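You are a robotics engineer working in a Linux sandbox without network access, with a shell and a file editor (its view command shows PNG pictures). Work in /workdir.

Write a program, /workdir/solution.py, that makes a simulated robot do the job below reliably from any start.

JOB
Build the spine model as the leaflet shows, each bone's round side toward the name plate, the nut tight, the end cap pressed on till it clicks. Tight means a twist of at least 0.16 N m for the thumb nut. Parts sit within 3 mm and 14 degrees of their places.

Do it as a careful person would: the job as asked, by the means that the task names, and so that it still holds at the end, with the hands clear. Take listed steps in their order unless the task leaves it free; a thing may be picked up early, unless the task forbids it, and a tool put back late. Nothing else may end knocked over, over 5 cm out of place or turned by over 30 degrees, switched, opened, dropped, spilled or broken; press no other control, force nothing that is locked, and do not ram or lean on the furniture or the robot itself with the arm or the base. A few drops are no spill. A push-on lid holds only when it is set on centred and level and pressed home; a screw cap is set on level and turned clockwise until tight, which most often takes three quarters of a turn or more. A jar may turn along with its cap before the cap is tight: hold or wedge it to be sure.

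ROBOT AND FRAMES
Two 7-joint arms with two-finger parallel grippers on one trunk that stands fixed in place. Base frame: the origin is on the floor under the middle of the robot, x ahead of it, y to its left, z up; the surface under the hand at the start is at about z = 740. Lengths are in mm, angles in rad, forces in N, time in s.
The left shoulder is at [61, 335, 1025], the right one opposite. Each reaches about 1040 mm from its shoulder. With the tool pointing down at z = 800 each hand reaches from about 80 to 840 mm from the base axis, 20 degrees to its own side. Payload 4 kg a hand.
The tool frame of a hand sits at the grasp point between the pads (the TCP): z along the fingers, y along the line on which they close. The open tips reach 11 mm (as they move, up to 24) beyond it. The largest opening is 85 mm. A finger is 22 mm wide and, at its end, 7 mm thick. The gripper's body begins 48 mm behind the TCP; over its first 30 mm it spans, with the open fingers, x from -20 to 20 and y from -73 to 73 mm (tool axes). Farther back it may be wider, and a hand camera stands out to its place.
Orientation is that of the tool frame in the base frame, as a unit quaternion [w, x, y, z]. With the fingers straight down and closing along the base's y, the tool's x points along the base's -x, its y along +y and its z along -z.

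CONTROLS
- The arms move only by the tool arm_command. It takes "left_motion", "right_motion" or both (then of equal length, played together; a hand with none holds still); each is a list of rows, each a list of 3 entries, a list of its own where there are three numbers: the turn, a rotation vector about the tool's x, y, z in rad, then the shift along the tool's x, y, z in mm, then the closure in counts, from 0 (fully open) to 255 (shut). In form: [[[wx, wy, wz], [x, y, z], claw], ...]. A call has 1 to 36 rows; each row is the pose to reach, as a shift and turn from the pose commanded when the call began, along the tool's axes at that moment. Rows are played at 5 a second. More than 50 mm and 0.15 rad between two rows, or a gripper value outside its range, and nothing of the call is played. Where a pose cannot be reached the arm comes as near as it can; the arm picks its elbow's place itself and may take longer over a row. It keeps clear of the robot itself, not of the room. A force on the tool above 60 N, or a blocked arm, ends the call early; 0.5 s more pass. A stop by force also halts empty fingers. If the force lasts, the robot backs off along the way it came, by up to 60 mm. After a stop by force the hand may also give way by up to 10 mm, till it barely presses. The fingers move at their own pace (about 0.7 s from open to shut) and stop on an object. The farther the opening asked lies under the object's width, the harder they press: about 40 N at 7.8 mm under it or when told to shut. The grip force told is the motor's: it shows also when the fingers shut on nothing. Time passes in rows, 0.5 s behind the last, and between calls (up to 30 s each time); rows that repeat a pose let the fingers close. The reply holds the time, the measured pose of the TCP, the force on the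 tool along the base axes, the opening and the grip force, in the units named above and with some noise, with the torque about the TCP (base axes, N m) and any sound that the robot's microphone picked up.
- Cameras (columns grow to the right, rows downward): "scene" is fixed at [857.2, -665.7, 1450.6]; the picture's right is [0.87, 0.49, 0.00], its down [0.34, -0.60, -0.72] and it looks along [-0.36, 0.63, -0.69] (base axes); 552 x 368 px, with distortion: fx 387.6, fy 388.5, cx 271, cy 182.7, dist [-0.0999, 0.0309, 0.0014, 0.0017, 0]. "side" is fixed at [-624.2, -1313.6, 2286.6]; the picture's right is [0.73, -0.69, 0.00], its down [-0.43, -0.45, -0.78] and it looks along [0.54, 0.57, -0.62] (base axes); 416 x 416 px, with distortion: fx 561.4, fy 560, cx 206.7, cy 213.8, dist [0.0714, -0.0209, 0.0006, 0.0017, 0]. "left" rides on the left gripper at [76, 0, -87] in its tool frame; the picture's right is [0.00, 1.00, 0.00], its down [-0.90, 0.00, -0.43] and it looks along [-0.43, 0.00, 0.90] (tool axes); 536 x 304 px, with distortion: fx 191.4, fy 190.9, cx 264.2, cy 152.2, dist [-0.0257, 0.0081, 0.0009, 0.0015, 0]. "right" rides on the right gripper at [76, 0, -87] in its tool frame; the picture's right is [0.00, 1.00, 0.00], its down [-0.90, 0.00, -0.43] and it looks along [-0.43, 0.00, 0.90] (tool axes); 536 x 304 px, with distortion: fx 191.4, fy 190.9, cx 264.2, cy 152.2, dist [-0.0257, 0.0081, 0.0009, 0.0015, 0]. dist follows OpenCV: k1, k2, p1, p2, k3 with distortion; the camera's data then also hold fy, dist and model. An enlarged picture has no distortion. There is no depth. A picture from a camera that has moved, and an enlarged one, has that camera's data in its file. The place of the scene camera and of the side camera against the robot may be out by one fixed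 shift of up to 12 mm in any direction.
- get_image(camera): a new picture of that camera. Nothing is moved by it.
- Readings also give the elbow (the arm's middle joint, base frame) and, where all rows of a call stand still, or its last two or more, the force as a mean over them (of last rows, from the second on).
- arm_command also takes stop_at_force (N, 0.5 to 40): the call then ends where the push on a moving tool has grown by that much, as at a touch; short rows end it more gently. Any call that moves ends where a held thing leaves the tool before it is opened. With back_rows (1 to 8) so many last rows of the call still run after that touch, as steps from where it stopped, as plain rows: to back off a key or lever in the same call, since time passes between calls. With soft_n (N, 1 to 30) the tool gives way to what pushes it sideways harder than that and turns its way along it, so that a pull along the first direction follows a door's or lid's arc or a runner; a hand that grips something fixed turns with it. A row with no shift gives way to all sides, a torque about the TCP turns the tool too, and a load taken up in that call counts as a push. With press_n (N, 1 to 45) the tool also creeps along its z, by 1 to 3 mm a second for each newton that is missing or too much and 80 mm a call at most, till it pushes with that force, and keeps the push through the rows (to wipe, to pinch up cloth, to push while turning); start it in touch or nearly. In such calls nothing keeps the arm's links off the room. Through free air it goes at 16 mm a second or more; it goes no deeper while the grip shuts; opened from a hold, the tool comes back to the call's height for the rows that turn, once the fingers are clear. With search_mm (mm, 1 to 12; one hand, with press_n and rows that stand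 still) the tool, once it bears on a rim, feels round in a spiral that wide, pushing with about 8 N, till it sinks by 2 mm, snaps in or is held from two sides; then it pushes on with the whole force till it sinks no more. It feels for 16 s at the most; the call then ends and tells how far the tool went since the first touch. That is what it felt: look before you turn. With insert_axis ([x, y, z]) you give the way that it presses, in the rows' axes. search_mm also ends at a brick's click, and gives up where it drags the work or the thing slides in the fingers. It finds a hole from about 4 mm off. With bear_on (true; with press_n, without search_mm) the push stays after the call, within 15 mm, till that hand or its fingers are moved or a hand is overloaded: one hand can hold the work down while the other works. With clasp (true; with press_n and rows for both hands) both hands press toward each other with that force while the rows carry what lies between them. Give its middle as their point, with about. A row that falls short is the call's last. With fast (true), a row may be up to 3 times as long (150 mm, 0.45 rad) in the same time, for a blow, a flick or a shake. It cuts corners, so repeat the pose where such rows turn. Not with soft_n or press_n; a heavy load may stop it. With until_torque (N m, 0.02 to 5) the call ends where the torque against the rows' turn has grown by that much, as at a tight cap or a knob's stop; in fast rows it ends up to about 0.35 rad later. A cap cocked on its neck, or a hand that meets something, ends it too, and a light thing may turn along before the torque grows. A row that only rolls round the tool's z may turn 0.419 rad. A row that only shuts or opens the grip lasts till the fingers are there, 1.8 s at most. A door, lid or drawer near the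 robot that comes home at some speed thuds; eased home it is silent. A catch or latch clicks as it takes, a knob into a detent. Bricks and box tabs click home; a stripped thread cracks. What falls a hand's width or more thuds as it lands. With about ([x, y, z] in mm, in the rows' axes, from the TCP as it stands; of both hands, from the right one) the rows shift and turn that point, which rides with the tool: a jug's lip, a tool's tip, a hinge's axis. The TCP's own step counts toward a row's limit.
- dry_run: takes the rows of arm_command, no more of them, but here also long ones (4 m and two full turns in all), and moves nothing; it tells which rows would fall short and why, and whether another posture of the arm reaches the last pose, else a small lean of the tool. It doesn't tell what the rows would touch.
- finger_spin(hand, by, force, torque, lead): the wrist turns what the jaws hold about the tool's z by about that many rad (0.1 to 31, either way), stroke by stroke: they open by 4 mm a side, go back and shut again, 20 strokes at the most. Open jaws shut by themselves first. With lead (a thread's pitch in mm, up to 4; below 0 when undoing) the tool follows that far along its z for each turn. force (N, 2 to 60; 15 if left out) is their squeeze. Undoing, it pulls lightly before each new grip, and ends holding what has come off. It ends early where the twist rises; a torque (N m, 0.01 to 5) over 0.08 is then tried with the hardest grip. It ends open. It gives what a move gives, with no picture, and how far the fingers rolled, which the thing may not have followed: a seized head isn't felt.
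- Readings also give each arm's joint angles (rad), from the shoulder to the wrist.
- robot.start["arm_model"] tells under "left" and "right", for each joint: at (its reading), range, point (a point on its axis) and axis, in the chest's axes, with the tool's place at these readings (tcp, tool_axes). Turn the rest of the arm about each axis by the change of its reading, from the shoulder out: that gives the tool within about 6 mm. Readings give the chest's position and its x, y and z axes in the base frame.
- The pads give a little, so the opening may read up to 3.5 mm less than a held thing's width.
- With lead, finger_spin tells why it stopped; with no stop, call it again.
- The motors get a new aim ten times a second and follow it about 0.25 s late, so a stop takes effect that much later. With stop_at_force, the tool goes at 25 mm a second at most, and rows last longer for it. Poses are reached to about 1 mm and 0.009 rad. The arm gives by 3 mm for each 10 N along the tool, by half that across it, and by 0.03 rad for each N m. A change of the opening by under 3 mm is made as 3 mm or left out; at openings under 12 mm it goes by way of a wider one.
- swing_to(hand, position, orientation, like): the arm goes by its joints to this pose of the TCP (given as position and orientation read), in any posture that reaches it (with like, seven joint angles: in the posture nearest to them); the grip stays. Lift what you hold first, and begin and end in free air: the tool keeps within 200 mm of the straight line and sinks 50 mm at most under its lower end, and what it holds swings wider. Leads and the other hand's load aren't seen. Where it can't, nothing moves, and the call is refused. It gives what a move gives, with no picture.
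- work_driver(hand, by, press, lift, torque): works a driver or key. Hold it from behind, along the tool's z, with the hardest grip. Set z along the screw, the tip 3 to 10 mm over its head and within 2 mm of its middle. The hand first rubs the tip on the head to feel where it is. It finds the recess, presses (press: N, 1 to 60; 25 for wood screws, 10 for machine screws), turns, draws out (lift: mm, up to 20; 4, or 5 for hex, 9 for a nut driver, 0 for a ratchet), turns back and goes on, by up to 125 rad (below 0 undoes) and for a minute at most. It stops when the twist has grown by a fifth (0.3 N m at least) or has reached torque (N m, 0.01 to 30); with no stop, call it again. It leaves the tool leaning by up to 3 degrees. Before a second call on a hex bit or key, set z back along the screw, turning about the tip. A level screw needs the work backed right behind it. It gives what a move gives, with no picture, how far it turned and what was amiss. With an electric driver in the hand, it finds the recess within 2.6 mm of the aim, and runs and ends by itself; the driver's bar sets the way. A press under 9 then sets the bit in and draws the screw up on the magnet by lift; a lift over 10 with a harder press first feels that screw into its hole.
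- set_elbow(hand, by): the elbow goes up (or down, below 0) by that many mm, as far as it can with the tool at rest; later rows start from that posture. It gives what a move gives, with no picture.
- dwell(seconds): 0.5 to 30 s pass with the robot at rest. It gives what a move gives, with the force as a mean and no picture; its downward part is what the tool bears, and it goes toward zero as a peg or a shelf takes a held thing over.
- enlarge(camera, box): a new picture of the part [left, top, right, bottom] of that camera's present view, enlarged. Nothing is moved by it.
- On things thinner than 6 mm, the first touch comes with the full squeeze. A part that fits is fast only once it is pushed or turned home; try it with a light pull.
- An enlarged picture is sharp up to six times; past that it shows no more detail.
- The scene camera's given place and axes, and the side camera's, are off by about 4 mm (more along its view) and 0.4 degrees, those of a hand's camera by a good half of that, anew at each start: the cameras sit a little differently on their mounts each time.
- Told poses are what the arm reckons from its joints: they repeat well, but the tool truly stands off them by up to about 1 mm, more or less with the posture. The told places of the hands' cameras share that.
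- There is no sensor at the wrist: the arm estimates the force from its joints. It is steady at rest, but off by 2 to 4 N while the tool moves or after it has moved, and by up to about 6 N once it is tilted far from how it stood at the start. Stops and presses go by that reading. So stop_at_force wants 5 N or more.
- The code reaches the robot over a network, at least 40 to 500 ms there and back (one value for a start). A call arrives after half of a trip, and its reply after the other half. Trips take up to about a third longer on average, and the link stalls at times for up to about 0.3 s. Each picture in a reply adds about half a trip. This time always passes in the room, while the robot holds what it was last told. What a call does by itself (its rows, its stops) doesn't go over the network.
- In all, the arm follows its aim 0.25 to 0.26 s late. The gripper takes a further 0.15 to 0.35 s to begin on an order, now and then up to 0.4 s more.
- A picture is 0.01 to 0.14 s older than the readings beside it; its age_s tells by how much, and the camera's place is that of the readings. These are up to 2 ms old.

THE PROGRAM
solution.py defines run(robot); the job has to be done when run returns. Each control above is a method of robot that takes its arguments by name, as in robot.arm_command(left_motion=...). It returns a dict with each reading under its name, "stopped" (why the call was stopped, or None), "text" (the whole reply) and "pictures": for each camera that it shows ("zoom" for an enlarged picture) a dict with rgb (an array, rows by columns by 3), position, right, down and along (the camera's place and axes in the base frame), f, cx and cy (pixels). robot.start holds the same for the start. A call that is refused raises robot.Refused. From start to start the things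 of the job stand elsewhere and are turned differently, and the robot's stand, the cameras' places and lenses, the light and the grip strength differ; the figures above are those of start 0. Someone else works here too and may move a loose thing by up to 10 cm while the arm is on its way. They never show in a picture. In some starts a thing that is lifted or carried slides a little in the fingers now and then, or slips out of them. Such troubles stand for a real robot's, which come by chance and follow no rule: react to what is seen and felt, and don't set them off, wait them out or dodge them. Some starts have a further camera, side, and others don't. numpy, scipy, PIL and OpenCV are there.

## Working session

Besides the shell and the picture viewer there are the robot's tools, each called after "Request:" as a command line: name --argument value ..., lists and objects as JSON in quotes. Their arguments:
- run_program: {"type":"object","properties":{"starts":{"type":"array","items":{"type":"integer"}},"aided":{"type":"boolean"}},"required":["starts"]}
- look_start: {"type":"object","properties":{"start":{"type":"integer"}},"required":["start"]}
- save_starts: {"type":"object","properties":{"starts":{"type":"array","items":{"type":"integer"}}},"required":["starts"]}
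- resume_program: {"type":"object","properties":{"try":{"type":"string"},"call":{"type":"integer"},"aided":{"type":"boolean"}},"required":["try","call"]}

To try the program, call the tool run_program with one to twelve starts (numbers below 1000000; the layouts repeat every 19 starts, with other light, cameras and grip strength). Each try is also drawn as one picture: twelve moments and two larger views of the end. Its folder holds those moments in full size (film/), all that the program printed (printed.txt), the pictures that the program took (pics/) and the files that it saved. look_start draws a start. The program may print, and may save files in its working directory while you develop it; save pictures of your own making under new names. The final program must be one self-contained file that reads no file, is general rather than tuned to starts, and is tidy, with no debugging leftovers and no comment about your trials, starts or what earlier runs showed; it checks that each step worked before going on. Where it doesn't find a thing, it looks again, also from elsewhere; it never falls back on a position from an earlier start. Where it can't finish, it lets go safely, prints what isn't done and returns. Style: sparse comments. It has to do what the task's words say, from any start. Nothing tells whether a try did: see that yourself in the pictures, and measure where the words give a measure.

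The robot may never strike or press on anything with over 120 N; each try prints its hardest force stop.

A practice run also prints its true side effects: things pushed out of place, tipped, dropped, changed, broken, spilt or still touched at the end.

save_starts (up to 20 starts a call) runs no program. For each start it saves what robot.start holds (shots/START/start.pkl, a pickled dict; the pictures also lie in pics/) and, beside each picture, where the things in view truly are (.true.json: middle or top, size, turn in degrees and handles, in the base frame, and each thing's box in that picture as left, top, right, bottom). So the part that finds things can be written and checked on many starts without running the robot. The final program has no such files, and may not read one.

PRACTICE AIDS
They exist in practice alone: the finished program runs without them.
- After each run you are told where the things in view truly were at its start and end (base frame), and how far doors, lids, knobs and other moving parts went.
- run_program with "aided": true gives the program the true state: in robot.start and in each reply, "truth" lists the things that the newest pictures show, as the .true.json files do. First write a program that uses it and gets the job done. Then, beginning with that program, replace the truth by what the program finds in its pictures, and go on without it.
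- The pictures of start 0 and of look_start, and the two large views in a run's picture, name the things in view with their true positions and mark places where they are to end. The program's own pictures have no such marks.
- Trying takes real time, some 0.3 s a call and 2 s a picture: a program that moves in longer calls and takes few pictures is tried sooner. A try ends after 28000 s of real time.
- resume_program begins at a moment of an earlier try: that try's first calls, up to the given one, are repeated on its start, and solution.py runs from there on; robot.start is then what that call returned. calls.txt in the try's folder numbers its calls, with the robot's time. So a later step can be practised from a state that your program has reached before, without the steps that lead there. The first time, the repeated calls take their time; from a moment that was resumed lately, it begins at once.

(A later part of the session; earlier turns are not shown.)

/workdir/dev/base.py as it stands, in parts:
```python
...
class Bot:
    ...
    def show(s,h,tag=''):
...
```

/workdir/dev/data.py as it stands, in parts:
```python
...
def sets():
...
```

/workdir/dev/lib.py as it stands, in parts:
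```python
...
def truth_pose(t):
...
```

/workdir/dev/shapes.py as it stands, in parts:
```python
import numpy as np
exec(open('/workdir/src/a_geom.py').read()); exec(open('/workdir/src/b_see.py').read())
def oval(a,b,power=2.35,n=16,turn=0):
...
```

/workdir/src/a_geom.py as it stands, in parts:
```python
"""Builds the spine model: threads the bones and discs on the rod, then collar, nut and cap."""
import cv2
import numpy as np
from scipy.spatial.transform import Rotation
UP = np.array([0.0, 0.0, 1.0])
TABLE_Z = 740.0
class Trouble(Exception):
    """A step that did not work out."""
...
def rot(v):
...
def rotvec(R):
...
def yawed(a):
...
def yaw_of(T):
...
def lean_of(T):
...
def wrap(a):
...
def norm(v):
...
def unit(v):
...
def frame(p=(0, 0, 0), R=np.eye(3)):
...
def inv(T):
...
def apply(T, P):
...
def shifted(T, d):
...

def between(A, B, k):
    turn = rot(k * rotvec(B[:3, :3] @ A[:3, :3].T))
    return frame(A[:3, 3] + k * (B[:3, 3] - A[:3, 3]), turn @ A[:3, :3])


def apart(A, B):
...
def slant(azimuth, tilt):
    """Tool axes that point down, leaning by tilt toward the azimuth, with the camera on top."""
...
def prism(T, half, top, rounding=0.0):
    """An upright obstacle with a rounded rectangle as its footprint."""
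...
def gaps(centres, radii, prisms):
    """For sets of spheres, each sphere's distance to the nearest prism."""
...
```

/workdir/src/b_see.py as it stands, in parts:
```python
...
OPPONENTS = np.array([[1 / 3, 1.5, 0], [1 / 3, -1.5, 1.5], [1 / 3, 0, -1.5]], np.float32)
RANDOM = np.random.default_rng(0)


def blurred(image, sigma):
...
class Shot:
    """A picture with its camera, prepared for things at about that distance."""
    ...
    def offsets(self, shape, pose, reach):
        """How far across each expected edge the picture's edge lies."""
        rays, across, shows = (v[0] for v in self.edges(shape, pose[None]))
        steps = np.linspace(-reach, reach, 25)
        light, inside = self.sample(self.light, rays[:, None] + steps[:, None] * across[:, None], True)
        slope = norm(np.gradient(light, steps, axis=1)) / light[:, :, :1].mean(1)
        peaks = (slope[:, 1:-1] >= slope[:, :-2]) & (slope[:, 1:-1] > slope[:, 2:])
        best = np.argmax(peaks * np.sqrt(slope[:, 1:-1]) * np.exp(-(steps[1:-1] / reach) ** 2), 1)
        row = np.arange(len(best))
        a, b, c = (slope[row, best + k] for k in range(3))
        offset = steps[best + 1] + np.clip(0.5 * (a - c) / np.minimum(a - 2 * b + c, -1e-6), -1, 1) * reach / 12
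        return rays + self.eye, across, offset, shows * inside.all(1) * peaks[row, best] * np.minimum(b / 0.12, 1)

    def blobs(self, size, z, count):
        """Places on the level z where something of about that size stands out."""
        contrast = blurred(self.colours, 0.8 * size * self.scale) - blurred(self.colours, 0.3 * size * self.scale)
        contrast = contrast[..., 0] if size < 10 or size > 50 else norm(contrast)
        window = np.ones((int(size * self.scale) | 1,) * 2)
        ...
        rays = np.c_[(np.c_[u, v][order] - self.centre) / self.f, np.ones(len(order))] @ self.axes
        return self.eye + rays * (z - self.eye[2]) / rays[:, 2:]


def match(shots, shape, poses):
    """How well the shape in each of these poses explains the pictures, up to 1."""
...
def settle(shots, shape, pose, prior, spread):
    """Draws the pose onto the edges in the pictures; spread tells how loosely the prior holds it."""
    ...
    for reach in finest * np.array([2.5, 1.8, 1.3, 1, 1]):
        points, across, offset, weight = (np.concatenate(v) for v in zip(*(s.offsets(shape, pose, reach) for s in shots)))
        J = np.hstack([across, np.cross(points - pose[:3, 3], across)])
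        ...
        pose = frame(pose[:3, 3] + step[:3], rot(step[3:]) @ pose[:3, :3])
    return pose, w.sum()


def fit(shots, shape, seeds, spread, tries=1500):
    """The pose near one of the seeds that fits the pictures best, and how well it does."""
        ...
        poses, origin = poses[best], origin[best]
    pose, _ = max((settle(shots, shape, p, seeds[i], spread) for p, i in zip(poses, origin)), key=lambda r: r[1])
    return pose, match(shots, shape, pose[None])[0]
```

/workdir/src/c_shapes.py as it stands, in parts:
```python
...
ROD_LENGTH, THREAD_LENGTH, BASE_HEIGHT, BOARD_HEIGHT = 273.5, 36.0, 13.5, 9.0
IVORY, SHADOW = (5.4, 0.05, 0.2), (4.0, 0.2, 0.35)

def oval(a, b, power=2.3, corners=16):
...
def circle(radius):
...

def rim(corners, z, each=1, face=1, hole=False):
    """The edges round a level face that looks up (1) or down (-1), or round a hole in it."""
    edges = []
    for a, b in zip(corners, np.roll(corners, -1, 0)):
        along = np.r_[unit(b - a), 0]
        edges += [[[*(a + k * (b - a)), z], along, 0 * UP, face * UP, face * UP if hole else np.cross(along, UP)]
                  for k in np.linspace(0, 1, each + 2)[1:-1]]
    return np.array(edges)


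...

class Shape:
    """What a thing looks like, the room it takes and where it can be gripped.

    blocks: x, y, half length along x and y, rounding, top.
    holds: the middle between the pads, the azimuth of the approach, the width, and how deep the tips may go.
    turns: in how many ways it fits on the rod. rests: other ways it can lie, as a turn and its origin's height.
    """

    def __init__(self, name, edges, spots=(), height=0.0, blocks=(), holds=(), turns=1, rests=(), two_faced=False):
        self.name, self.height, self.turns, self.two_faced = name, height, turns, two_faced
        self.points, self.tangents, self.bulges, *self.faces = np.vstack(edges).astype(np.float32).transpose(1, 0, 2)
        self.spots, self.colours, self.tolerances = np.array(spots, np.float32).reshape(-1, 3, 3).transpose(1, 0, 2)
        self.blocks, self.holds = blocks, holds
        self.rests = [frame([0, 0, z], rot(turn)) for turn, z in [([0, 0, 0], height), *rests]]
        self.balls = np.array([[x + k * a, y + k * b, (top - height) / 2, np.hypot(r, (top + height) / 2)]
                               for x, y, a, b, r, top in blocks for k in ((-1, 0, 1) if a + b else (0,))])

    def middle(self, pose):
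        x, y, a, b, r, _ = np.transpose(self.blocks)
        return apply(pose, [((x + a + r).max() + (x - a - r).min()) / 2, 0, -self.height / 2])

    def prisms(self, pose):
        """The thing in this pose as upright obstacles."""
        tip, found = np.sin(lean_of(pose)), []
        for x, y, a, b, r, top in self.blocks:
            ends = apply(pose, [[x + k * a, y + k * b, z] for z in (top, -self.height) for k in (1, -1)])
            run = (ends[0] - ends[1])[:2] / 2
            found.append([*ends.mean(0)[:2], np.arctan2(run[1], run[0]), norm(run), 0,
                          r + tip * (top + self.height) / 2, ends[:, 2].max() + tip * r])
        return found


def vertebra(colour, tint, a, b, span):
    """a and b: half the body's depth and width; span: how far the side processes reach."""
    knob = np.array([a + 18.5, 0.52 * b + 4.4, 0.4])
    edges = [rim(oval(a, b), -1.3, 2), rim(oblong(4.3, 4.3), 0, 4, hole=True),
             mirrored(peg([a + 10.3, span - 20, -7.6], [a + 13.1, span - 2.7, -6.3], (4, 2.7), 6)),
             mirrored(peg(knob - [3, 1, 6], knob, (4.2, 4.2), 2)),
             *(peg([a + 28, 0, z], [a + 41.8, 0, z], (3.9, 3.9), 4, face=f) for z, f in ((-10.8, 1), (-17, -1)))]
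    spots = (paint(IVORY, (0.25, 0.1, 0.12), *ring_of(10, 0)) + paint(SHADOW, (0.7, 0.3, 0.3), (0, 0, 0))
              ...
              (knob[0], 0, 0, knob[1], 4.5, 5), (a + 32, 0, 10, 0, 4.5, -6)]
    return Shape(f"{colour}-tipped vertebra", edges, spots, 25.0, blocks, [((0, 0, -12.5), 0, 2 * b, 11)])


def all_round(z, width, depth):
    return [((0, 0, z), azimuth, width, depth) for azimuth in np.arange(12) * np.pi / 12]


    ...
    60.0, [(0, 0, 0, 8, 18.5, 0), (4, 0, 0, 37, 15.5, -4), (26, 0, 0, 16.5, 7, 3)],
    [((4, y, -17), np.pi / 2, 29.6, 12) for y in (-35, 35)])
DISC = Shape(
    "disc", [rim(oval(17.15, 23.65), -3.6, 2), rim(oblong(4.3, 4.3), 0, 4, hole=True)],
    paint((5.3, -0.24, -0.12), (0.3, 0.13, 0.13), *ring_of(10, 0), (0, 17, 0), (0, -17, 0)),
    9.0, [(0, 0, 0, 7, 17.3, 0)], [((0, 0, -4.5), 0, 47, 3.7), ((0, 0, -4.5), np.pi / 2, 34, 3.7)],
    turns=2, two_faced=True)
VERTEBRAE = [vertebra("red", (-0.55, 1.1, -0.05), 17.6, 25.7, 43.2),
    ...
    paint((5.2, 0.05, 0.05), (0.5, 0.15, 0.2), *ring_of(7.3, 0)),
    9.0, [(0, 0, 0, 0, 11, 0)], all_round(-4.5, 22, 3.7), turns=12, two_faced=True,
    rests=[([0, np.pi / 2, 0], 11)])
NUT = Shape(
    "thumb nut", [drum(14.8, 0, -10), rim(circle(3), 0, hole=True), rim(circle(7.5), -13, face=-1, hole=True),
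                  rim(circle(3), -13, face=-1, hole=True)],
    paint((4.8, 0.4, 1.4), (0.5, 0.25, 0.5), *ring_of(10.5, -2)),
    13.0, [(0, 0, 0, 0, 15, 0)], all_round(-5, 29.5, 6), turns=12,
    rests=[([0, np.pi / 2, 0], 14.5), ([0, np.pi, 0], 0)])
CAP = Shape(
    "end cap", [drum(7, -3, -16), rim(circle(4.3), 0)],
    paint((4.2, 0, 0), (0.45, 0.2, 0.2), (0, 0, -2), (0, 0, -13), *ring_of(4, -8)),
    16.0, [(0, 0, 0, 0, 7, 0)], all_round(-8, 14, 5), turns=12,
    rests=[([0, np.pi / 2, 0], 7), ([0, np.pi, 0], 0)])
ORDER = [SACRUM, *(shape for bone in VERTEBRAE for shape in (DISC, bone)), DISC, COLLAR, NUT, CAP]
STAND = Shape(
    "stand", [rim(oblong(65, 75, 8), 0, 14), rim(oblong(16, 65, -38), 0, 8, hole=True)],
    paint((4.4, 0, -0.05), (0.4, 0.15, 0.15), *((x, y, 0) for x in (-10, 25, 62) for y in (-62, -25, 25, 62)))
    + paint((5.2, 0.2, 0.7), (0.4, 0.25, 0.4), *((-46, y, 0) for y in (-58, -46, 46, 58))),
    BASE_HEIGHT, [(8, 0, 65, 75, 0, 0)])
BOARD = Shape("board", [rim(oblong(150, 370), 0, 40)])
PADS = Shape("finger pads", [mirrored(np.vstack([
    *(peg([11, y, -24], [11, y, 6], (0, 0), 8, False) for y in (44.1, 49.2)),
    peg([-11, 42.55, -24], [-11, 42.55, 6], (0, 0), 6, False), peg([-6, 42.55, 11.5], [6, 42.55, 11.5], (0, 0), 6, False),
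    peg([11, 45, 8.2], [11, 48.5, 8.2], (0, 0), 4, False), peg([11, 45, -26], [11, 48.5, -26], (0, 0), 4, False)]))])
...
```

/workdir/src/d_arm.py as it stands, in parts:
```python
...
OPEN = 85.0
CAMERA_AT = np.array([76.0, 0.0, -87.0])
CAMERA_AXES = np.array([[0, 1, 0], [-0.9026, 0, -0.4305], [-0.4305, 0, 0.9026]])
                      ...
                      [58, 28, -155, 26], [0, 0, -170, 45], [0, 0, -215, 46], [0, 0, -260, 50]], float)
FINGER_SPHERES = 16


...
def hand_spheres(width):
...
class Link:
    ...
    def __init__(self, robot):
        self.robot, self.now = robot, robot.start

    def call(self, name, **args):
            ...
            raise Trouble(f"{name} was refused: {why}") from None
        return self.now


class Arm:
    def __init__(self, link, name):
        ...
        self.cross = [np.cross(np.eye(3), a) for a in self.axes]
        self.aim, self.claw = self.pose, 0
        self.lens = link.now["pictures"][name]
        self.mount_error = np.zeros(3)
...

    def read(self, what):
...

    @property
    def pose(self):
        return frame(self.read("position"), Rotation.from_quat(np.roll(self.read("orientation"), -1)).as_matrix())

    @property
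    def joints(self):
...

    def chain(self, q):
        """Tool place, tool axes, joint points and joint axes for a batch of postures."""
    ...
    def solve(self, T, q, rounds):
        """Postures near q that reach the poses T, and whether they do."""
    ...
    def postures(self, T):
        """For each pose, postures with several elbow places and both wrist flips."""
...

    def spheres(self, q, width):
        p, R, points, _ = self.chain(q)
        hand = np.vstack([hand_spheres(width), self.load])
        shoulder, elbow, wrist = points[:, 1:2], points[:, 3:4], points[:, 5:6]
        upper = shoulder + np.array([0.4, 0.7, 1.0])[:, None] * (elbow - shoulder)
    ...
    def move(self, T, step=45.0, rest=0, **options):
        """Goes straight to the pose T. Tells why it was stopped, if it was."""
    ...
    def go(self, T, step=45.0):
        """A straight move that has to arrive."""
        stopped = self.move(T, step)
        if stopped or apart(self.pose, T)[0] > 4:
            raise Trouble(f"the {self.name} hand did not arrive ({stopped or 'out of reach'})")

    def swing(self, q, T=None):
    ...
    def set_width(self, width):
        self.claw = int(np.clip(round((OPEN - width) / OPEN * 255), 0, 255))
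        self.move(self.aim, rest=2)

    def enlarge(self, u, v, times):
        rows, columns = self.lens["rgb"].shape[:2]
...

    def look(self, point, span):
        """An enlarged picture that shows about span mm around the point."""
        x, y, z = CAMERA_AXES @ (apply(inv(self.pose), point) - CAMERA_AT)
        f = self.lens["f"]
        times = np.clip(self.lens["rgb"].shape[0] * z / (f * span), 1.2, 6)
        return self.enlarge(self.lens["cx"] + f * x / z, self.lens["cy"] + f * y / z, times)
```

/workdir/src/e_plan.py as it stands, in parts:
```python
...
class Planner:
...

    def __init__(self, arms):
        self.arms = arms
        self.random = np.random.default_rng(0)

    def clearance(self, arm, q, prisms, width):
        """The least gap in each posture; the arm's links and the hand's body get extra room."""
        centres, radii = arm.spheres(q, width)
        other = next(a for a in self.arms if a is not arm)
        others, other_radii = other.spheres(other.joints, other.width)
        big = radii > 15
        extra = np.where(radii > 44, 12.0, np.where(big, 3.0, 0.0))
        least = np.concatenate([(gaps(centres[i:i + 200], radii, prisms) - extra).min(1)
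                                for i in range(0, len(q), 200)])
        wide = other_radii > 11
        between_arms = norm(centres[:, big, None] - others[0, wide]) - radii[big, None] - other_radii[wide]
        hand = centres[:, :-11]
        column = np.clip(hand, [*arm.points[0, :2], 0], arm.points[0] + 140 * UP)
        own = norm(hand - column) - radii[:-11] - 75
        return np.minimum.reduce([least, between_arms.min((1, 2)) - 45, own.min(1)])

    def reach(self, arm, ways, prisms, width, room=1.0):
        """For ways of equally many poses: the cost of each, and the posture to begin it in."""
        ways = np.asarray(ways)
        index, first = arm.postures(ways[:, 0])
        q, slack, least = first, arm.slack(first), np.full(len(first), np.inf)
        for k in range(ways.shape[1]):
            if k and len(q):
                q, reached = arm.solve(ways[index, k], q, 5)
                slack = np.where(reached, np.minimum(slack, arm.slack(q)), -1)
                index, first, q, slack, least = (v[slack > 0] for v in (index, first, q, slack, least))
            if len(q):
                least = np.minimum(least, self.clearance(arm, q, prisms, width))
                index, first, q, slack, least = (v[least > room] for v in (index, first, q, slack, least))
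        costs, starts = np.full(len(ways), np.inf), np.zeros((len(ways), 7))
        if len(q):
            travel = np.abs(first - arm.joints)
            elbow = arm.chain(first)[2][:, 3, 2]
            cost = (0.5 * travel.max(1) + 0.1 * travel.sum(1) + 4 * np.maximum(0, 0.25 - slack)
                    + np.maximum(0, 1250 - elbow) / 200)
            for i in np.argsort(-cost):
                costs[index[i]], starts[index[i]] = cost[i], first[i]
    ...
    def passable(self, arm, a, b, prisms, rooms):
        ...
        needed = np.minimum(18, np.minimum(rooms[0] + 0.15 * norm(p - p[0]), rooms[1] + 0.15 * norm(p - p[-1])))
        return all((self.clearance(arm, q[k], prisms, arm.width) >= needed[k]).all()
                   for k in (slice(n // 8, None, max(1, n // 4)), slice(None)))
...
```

View /tmp/a.png

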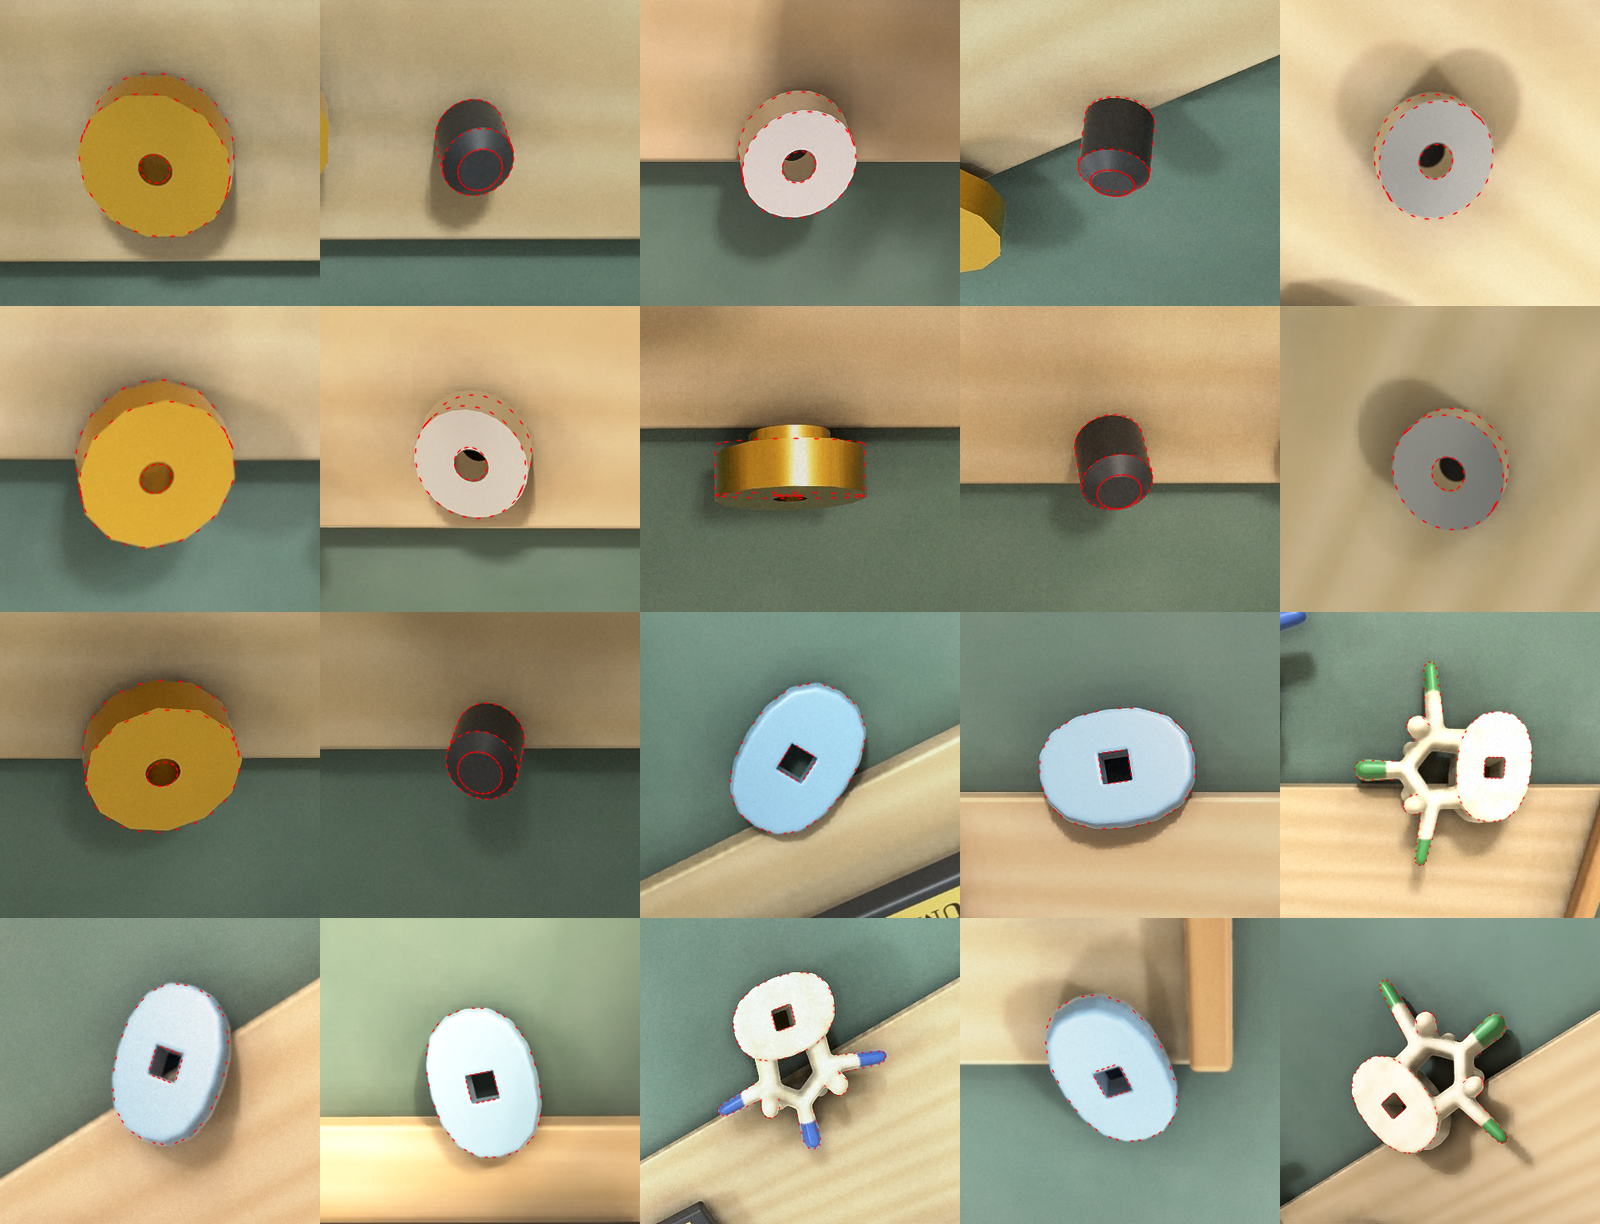

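```bash
cd /workdir && python3 - <<'E'
import re
s=open('src/c_shapes.py').read()
s=s.replace('''def rim(corners, z, each=1, face=1, hole=False):
    """The edges round a level face that looks up (1) or down (-1), or round a hole in it."""
    edges = []
    for a, b in zip(corners, np.roll(corners, -1, 0)):
        along = np.r_[unit(b - a), 0]
        edges += [[[*(a + k * (b - a)), z], along, 0 * UP, face * UP, face * UP if hole else np.cross(along, UP)]
                  for k in np.linspace(0, 1, each + 2)[1:-1]]
''','''def rim(corners, z, each=1, face=1, hole=False, rounding=0.0):
    """The edges round a level face that looks up (1) or down (-1), or round a hole in it."""
    edges = []
    for a, b in zip(corners, np.roll(corners, -1, 0)):
        along = np.r_[unit(b - a), 0]
        out = np.cross(along, UP)
        edges += [[[*(a + k * (b - a)), z] - rounding * out, along, rounding * out, face * UP, face * UP if hole else out]
                  for k in np.linspace(0, 1, each + 2)[1:-1]]
''')
a=s.index('class Shape:'); b=s.index('def vertebra(')
s=s[:a]+'''class Shape:
    """What a thing looks like, the room it takes and where it can be gripped.

    blocks: x, y, half length along x and y, rounding, top.
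    turns: in how many ways it fits on the rod. leans: at which angles it may be found lying.
    """

    def __init__(self, name, edges, spots=(), height=0.0, blocks=((0,) * 6,), holds=(), turns=1, leans=(0,)):
        self.name, self.height, self.blocks, self.holds = name, height, blocks, holds
        self.turns, self.leans = turns, np.radians(leans)
        self.points, self.tangents, self.bulges, *self.faces = np.vstack(edges).astype(np.float32).transpose(1, 0, 2)
        self.spots, self.colours, self.tolerances = np.array(spots, np.float32).reshape(-1, 3, 3).transpose(1, 0, 2)
        self.balls = np.array([[x + k * a, y + k * b, (top - height) / 2, np.hypot(r, (top + height) / 2)]
                               for x, y, a, b, r, top in blocks for k in ((-1, 0, 1) if a + b else (0,))])
        x, y, a, b, r, _ = np.transpose(blocks)
        front, back = (x - a - r).min(), (x + a + r).max()
        self.middle = np.array([(front + back) / 2, 0, -height / 2])
        self.radius = max((back - front) / 2, (b + r).max())

    def lowest(self, pose):
        return min(apply(pose, [x + k * a, y + k * b, z])[2] - r * np.sin(lean_of(pose))
                   for x, y, a, b, r, top in self.blocks for z in (top, -self.height) for k in (1, -1))

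    def resting(self, R):
        """Turned like this, with its middle over the origin and its lowest point at that height."""
        return frame([*(-R @ self.middle)[:2], -self.lowest(frame(R=R))], R)

    def prisms(self, pose):
        """The thing in this pose as upright obstacles."""
        tip, found = np.sin(lean_of(pose)), []
        for x, y, a, b, r, top in self.blocks:
            ends = apply(pose, [[x + k * a, y + k * b, z] for z in (top, -self.height) for k in (1, -1)])
            run = (ends[0] - ends[1])[:2] / 2
            found.append([*ends.mean(0)[:2], np.arctan2(run[1], run[0]), norm(run), 0,
                          r + tip * (top + self.height) / 2, ends[:, 2].max() + tip * r])
        return found


'''+s[b:]
s=s.replace('''IVORY, SHADOW''','''# The middle between the pads, the approach, the width, how far the tips go beyond that middle, the greatest slant.
Hold = namedtuple("Hold", "middle azimuth width depth slant", defaults=[1.1])
IVORY, SHADOW''',1)
s=s.replace("25.0, blocks, [((0, 0, -12.5), 0, 2 * b, 11)])","24.5, blocks, [Hold((0, 0, -12), 0, 2 * b - 0.6, 11)])")
s=s.replace("return [((0, 0, z), azimuth, width, depth) for","return [Hold((0, 0, z), azimuth, width, depth) for")
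s=s.replace("    60.0, [","    59.5, [").replace("[((4, y, -17), np.pi / 2, 29.6, 12) for","[Hold((4, y, -17), np.pi / 2, 29.6, 12) for")
s=s.replace("rim(oval(17.15, 23.65), -3.6, 2)","rim(oval(17.0, 23.5), -4.3, 2, rounding=7)")
s=s.replace('''[((0, 0, -4.5), 0, 47, 3.7), ((0, 0, -4.5), np.pi / 2, 34, 3.7)],
    turns=2, two_faced=True)''','''
    [Hold((0, 0, -4.5), k * np.pi / 12, 2 * (oval(17, 23.5) @ yawed(k * np.pi / 12)[:2, 1]).max(), 3.7,
          0.3 if k % 6 else 1.1) for k in range(12)], turns=2)''').replace("17.3, 0)], \n","17.3, 0)],\n")
s=s.replace('''turns=12, two_faced=True,
    rests=[([0, np.pi / 2, 0], 11)])''','turns=12, leans=(0, 45, 90))')
s=s.replace('''turns=12,
    rests=[([0, np.pi / 2, 0], 14.5), ([0, np.pi, 0], 0)])''','turns=12, leans=(0, 45, 90, 135, 180))')
s=s.replace('''turns=12,
    rests=[([0, np.pi / 2, 0], 7), ([0, np.pi, 0], 0)])''','turns=12, leans=(0, 90, 180))')
s=s.replace('''rim(circle(3), 0, hole=True), rim(circle(7.5), -13, face=-1, hole=True),
                  rim(circle(3), -13, face=-1, hole=True)],''','''rim(circle(3), 0, hole=True), rim(circle(7.5), -13, face=-1, hole=True),
                  rim(circle(3), -13, face=-1, hole=True)],''')
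open('src/c_shapes.py','w').write(s)

s=open('src/a_geom.py').read()
s=s.replace('import cv2\n','from collections import namedtuple\n\nimport cv2\n')
s=s.replace('''def between(A, B, k):
    turn = rot(k * rotvec(B[:3, :3] @ A[:3, :3].T))
    return frame(A[:3, 3] + k * (B[:3, 3] - A[:3, 3]), turn @ A[:3, :3])
''','''def levelled(R):
    """These axes tipped upright by the shortest way."""
    return rot(unit(np.cross(R[:3, 2], UP)) * lean_of(R)) @ R[:3, :3]
''')
open('src/a_geom.py','w').write(s)

s=open('src/b_see.py').read()
s=s.replace('''        return rays + self.eye, across, offset, shows * inside.all(1) * peaks[row, best] * np.minimum(b / 0.12, 1)''',
'''        weight = shows * inside.all(1) * peaks[row, best] * np.minimum(b / 0.12, 1)
        return rays + self.eye, across, offset, weight, shows''')
s=s.replace('''    def blobs(self, size, z, count):
        """Places on the level z where something of about that size stands out."""''','''    def blobs(self, size, count):
        """Rays, each one mm down, to where something of about that size stands out."""''')
s=s.replace("        return self.eye + rays * (z - self.eye[2]) / rays[:, 2:]\n","        return (rays / -rays[:, 2:])[rays[:, 2] < -0.3]\n")
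s=s.replace('''points, across, offset, weight = (np.concatenate(v) for v in zip(*(s.offsets(shape, pose, reach) for s in shots)))''','''seen = [shot.offsets(shape, pose, reach) for shot in shots]
        points, across, offset, weight, shows = (np.concatenate(v) for v in zip(*seen))''')
s=s.replace("    return pose, w.sum()\n","    return pose, w.sum() / shows.sum()\n")
s=s.replace('''    pose, _ = max((settle(shots, shape, p, seeds[i], spread) for p, i in zip(poses, origin)), key=lambda r: r[1])
    return pose, match(shots, shape, pose[None])[0]
''','''    pose, snug = max((settle(shots, shape, p, seeds[i], spread) for p, i in zip(poses, origin)), key=lambda r: r[1])
    return Fit(pose, match(shots, shape, pose[None])[0], snug)
''')
s=s.replace('RANDOM = np.random.default_rng(0)\n','RANDOM = np.random.default_rng(0)\nFit = namedtuple("Fit", "pose score snug")\n')
open('src/b_see.py','w').write(s)

s=open('src/d_arm.py').read()
s=s.replace("FINGER_SPHERES = 16\n","")
s=s.replace("        self.robot, self.now = robot, robot.start\n","        self.robot, self.now, self.heard = robot, robot.start, \"\"\n")
s=s.replace("        return self.now\n\n\nclass Arm","        self.heard += str(self.now.get(\"heard\", \"\"))\n        return self.now\n\n\nclass Arm")
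s=s.replace("        self.aim, self.claw = self.pose, 0\n","        self.aim, self.claw, self.resting = self.pose, 0, self.joints\n")
s=s.replace('''    def chain(self, q):''','''    @property
    def hand(self):
        return np.vstack([hand_spheres(self.width), self.load])

    def chain(self, q):''')
s=s.replace('''    def spheres(self, q, width):
        p, R, points, _ = self.chain(q)
        hand = np.vstack([hand_spheres(width), self.load])
''','''    def spheres(self, q, hand):
        p, R, points, _ = self.chain(q)
''')
s=s.replace('''        stopped = self.move(T, step)
        if stopped or apart(self.pose, T)[0] > 4:
            raise Trouble(f"the {self.name} hand did not arrive ({stopped or 'out of reach'})")
''','''        for _ in range(3):
            stopped = self.move(T, step)
            if stopped:
                raise Trouble(f"the {self.name} hand was stopped ({stopped})")
            if self.aim is T:
                return
        raise Trouble(f"the {self.name} hand cannot get there")
''')
s=s.replace('''        self.claw = int(np.clip(round((OPEN - width) / OPEN * 255), 0, 255))
        self.move(self.aim, rest=2)
''','''        claw = int(np.interp(width, [0, 11, 25.1, 45.2, 65.4, OPEN], [255, 220, 180, 120, 60, 0]))
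        if claw != self.claw:
            self.claw = claw
            self.move(self.aim, rest=2)
''')
a=s.index("    def enlarge(")
s=s[:a]+'''    def look(self, point, span):
        """An enlarged picture that shows about span mm around the point."""
        x, y, z = CAMERA_AXES @ (apply(inv(self.pose), point) - CAMERA_AT)
        size, f = np.array(self.lens["rgb"].shape[1::-1]), self.lens["f"]
        half = size / np.clip(size[1] * z / (f * span), 1.2, 6) / 2
        middle = np.clip([self.lens["cx"] + f * x / z, self.lens["cy"] + f * y / z], half, size - half)
        reply = self.link.robot.enlarge(camera=self.name, box=[*map(float, middle - half), *map(float, middle + half)])
        return Shot(reply["pictures"]["zoom"], self.pose, self.mount_error, z)

    def calibrate(self):
        """Finds how far the camera sits off its told place, from how it sees its own open fingers."""
        pads = fit([self.look(apply(self.pose, [0, 0, -8]), 85)], PADS, self.pose, [2.5] * 3 + [0.003] * 3)
        if pads.score > 0.5:
            self.mount_error -= apply(inv(self.pose), pads.pose[:3, 3])
        return pads.score > 0.5


'''
open('src/d_arm.py','w').write(s)

s=open('src/e_plan.py').read()
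a=s.index("    def __init__"); b=s.index("        costs, starts = np.full")
s=s[:a]+'''    def __init__(self, arms):
        self.arms = arms

    def other(self, arm):
        return self.arms[1 - self.arms.index(arm)]

    @staticmethod
    def free_room(centres, radii, prisms):
        """The least gap of each set of spheres; the arm's links and the hand's body get extra room."""
        radii = radii + np.where(radii > 44, 12.0, np.where(radii > 15, 3.0, 0.0))
        return np.concatenate([gaps(centres[i:i + 200], radii, prisms).min(1) for i in range(0, len(centres), 200)])

    def clearance(self, arm, q, prisms, hand):
        centres, radii = arm.spheres(q, hand)
        others, other_radii = self.other(arm).spheres(self.other(arm).resting, hand_spheres(OPEN))
        big, wide = radii > 15, other_radii > 11
        between_arms = norm(centres[:, big, None] - others[0, wide]) - radii[big, None] - other_radii[wide]
        tool = centres[:, :len(hand)]
        column = np.clip(tool, [*arm.points[0, :2], 0], arm.points[0] + 140 * UP)
        own = norm(tool - column) - hand[:, 3] - 75
        return np.minimum.reduce([self.free_room(centres, radii, prisms), between_arms.min((1, 2)) - 45, own.min(1)])

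    def reach(self, arm, ways, prisms, hands, room=0.5):
        """For ways of equally many poses, with the hand as given for each: their costs and first postures."""
        ways = np.asarray(ways)
        index = np.arange(len(ways))
        for k, hand in reversed(list(enumerate(hands))):
            if len(index):
                centres = hand[:, :3] @ ways[index, k, :3, :3].transpose(0, 2, 1) + ways[index, k, None, :3, 3]
                index = index[self.free_room(centres, hand[:, 3], prisms) > room]
        if not len(index):
            return np.full(len(ways), np.inf), np.zeros((len(ways), 7))
        which, first = arm.postures(ways[index, 0])
        index, q, slack = index[which], first, arm.slack(first)
        for k, hand in enumerate(hands):
            if len(q):
                q, reached = arm.solve(ways[index, k], q, 5)
                clear = reached & (self.clearance(arm, q, prisms, hand[hand[:, 3] > 15]) > room)
                slack = np.where(clear, np.minimum(slack, arm.slack(q)), -1)
                index, first, q, slack = (v[slack > 0] for v in (index, first, q, slack))
'''+s[b:]
s=s.replace("prisms, arm.width)","prisms, arm.hand)").replace("self.random","RANDOM")
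open('src/e_plan.py','w').write(s)
E
cat > src/f_scene.py <<'E'
# ---------------------------------------------------------------- the workplace

SURE = 0.4


class Thing:
    def __init__(self, shape, pose):
        self.shape, self.pose, self.failures = shape, pose, 0

    @property
    def middle(self):
        return apply(self.pose, self.shape.middle)


def turns(count):
    return [frame(R=yawed(2 * np.pi * k / count)) for k in range(count)]


class Scene:
    """Where the stand, the board and the parts are."""

    def __init__(self):
        self.stand = self.board = None
        self.loose, self.stack = [], []

    @property
    def tip(self):
        return shifted(self.stand, ROD_LENGTH * UP)

    @property
    def stack_height(self):
        return sum(shape.height for shape in self.stack)

    def seat(self, shape):
        """Where the part comes to rest when it is put on the rod next."""
        height = {NUT: ROD_LENGTH - 5.5, CAP: ROD_LENGTH + 8.3}.get(shape, self.stack_height + shape.height)
        return shifted(self.stand, height * UP)

    def floors(self):
        rims = [prism(self.board @ frame([0, y, 0]), (150, 6), self.board[2, 3] + 11) for y in (-364, 364)]
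        return [prism(frame(), (3000, 3000), TABLE_Z), prism(self.board, (150, 370), self.board[2, 3]), *rims,
                prism(self.stand @ frame([8, 0, 0]), (65, 75), self.stand[2, 3])]

    def level(self, points, radius=0.0):
        """The highest ground within the radius of each point; within is all round if it is below zero."""
        points = np.atleast_2d(points) * [1, 1, 0] - 1000 * UP
        return np.max([np.where(gaps(points, radius, [floor]) < 0, floor[-1], 0) for floor in self.floors()], 0)

    def prisms(self, without=None):
        """All obstacles: the post, the walls to the left and behind, the leaning leaflet, and the work."""
        found = [prism(frame(), (0, 0), 2500, 50)]
        if self.board is None:
            return found + [prism(frame([750, 0, 0]), (500, 900), 1050), prism(frame([1500, 0, 0]), (500, 900), 2500),
                            prism(frame([0, 1075, 0]), (2000, 500), 2500)]
        found += [prism(self.board @ frame([500 + x, 0, 0]), (500, 900), TABLE_Z + z)
                  for x, z in ((178, 35), (190, 80), (212, 140), (240, 300), (380, 1800))]
        found += [prism(self.board @ frame([0, 1210, 0]), (2000, 500), 2500), prism(self.stand, (4, 4), self.tip[2, 3])]
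        heights = np.cumsum([shape.height for shape in self.stack])
        things = [Thing(shape, shifted(self.stand, z * UP)) for shape, z in zip(self.stack, heights)] + self.loose
        return found + self.floors() + [p for t in things if t is not without for p in t.shape.prisms(t.pose)]

    def find_stand(self, shots):
        z, found = TABLE_Z + BOARD_HEIGHT + BASE_HEIGHT, []
        for shot in shots:
            seeds = [frame(shot.eye + ray * (shot.eye[2] - z)) @ turn @ frame([-25, 0, 0])
                     for ray in shot.blobs(90, 3) for turn in turns(24)]
            if seeds:
                rough = fit([shot], STAND, seeds, [18, 18, 0, 0, 0, 0.12], 5000)
                found.append(fit([shot], STAND, rough.pose, [4, 4, 0, 0, 0, 0.04]) if rough.score > 0.1 else rough)
        best = max(found, key=lambda f: f.score, default=None)
        if best is None or best.score < SURE:
            raise Trouble("the stand is not to be seen")
        self.stand = best.pose
        if self.board is None:
            board = self.stand @ frame([58, 0, -BASE_HEIGHT])
            for spread in ([40, 40, 0, 0, 0, 0.01], [3, 3, 0, 0, 0, 0.005]):
                board = fit(shots, BOARD, board, spread).pose
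            self.board = board

    def sightings(self, shot, shapes):
        holes, lumps = shot.blobs(8, 25), shot.blobs(18, 20)
        for shape in shapes:
            small = shape.radius < 20
            rays = np.vstack([holes, lumps]) if small else holes
            ground = self.level(shot.eye + rays * (shot.eye[2] - TABLE_Z - shape.height - 5))
            rests = np.array([turn @ shape.resting(rot([0, lean, 0])) for lean in shape.leans
                              for turn in turns(24 if not small else 12 if 0 < lean < 3 else 1)])
            marks = rests[:, :3] @ [*(shape.middle * small), 1]
            seeds = np.tile(rests, (len(rays), 1, 1, 1))
            seeds[..., :2, 3] += (shot.eye + rays[:, None] * (shot.eye[2] - ground[:, None] - marks[:, 2])[..., None]
                                  - marks)[..., :2]
            seeds[..., 2, 3] += ground[:, None]
            if not len(seeds):
                continue
            scores = match([shot], shape, seeds.reshape(-1, 4, 4)).reshape(len(rays), -1)
            for i in np.argsort(-scores.max(1))[:8 if shape is DISC else 4 if small else 2]:
                if scores[i].max() > 0.12:
                    found = fit([shot], shape, seeds[i, np.argsort(-scores[i])[:4]], [2, 2, 1, 0.1, 0.1, 0.1], 400)
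                    yield found.score, Thing(shape, found.pose)

    def find_parts(self, shots):
        """Replaces what is known of the loose parts by what the pictures show."""
        wanted = ORDER[len(self.stack):]
        seen = [s for shot in shots for s in self.sightings(shot, dict.fromkeys(wanted)) if s[0] > 0.3]
        self.loose = []
        for _, thing in sorted(seen, key=lambda s: -s[0] - (0.3 if s[1].shape.radius > 30 else 0)):
            taken = [prism(self.stand, (0, 0), 2000, 20), prism(self.board @ frame([690, 0, 0]), (500, 900), 2000),
                     *(p for other in self.loose for p in other.shape.prisms(shifted(other.pose, 100 * UP)))]
            if thing.shape in wanted and gaps(thing.middle, 3, taken) > 0:
                wanted.remove(thing.shape)
                self.loose.append(thing)
        return wanted

    def free_spots(self, thing):
        """Level places with room for the part, roomy and near ones first."""
        spots = np.array([[x, y, 0.0] for x in np.arange(330, 720, 30) for y in np.arange(-480, 481, 30)])
        spots = np.vstack([spots + self.board[1, 3] * np.array([0, 1, 0]), thing.middle])
        spots[:, 2] = self.level(spots, thing.shape.radius + 8)
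        flat = spots[:, 2] == self.level(spots, -thing.shape.radius - 8)
        others = [p for p in self.prisms(thing) if p[-1] > self.board[2, 3] + 12 or p[5] > 0]
        room = gaps(spots - 100 * UP, thing.shape.radius, others)
        cost = norm((spots - thing.middle)[:, :2]) + 0.7 * np.abs(spots[:, 0] - 520) - 3 * np.minimum(room, 70)
        chosen = []
        for i in np.argsort(cost):
            if flat[i] and room[i] > 12 and all(norm(spots[i] - spot) > 70 for spot in chosen):
                chosen.append(spots[i])
        return chosen


E
cat > dev/t1.py <<'E'
from lib import *
from data import *
import time
for name,T,out in sets():
    E={}
    for tag,p,tool in out:
        if tag[0]=='fingers':
            P=fit([Shot(p,tool,np.zeros(3),110)],PADS,tool,[2.5,2.5,2.5,.003,.003,.003]).pose; E[tag[1]]=-apply(inv(tool),P[:3,3])
    shots=[Shot(p,tool,E[tag[1]],430) for tag,p,tool in out if tag[0]=='survey']
    sc=Scene(); t0=time.time(); sc.find_stand(shots); t1=time.time(); miss=sc.find_parts(shots); t2=time.time()
    S=truth_pose(T[-1]); print(name,'stand',(sc.stand-S)[:3,3].round(1),np.degrees(yaw_of(sc.stand)).round(1),'board',(sc.board-S)[:3,3].round(1),np.degrees(yaw_of(sc.board)).round(1),'missing',[m.name for m in miss],round(t1-t0,1),round(t2-t1,1))
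    for th in sc.loose:
        t=min((t for t in T if th.shape.name in t['name']),key=lambda t:norm(th.middle-t['centre']))
        d=th.middle-t['centre']; dy=np.degrees(wrap((yaw_of(th.pose)-np.radians(t['yaw']+90))*th.shape.turns)/th.shape.turns) if th.shape.turns<3 else 0
        if norm(d[:2])>5 or abs(dy)>8 or abs(np.degrees(lean_of(th.pose))-t['tilt'])>15: print('   ',th.shape.name,d.round(1),round(dy),'lean',np.degrees(lean_of(th.pose)).round(),t['tilt'])
E
dev/py dev/t1.py
```

```text
start0 stand [1.1 0.1 0. ] 0.4 board [ 58.   -5.8 -13.5] 0.1 missing ['yellow-tipped vertebra'] 4.1 7.5
    steel collar [-301.8  307.7   -2.2] 0 lean 84.0 0
    end cap [-212.6  -24.7   10.6] 0 lean 79.0 0
start2 stand [ 1.5 -1.3  0. ] -0.4 board [ 57.2   6.7 -13.5] 0.1 missing [] 4.0 7.9
    thumb nut [-0.9 -0.8  7.4] 0 lean 27.0 0
    steel collar [-177.9   11.5   22. ] 0 lean 60.0 0
    end cap [-176.9    5.9   10.9] 0 lean 84.0 0
start1 stand [ 1.3 -4.1 -0. ] -1.0 board [ 57.2   4.2 -13.5] 0.0 missing ['yellow-tipped vertebra'] 3.9 7.8
    end cap [ 0.6 -3.8 -0. ] 0 lean 167.0 0
    steel collar [-149.3    7.4   21.9] 0 lean 59.0 0
start10 stand [-0.1 -1.3 -0. ] -0.8 board [ 57.3   1.1 -13.5] -0.1 missing [] 4.3 7.6
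    end cap [-3.4 -1.8 -0. ] 0 lean 178.0 0
    steel collar [-176.5   -4.2   22. ] 0 lean 54.0 0
start13 stand [-0.3 -2.2 -0. ] -0.2 board [ 56.8   2.4 -13.5] -0.0 missing ['yellow-tipped vertebra'] 4.3 7.6
    disc [-0.4 -6.5 -8.5] -7 lean 21.0 24
    steel collar [-143.8  164.8   21.1] 0 lean 101.0 0
    end cap [-233.7   18.2   11.7] 0 lean 85.0 0
start18 stand [ 0.6  0.3 -0. ] 0.7 board [ 56.5  -8.1 -13.5] -0.0 missing ['yellow-tipped vertebra'] 4.1 7.8
    end cap [-3.8 -2.3  0.5] 0 lean 164.0 0
    steel collar [-151.5   94.4   21.7] 0 lean 95.0 0
start27 stand [ 0.8  0.1 -0. ] 0.0 board [ 58.4  -2.2 -13.5] 0.2 missing ['yellow-tipped vertebra'] 4.1 7.8
    steel collar [-221.  -103.    22.4] 0 lean 59.0 0
    end cap [-224.5   42.4    9.8] 0 lean 73.0 0
    thumb nut [-4.4 -4.4  4.5] 0 lean 61.0 42
start28 stand [ 3.6  4.  -0. ] 0.5 board [ 56.7  -5.3 -13.5] -0.4 missing [] 4.1 7.7
    steel collar [-182.5   48.4   22. ] 0 lean 59.0 0
    end cap [-203.4  207.5   10.1] 0 lean 171.0 88
start6 stand [ 1.8 -1.  -0. ] 0.5 board [ 56.8   0.6 -13.5] -0.3 missing [] 3.9 7.4
    steel collar [-166.5  -82.3   22.2] 0 lean 57.0 0
    end cap [-244.2  210.2   14.5] 0 lean 110.0 0
```

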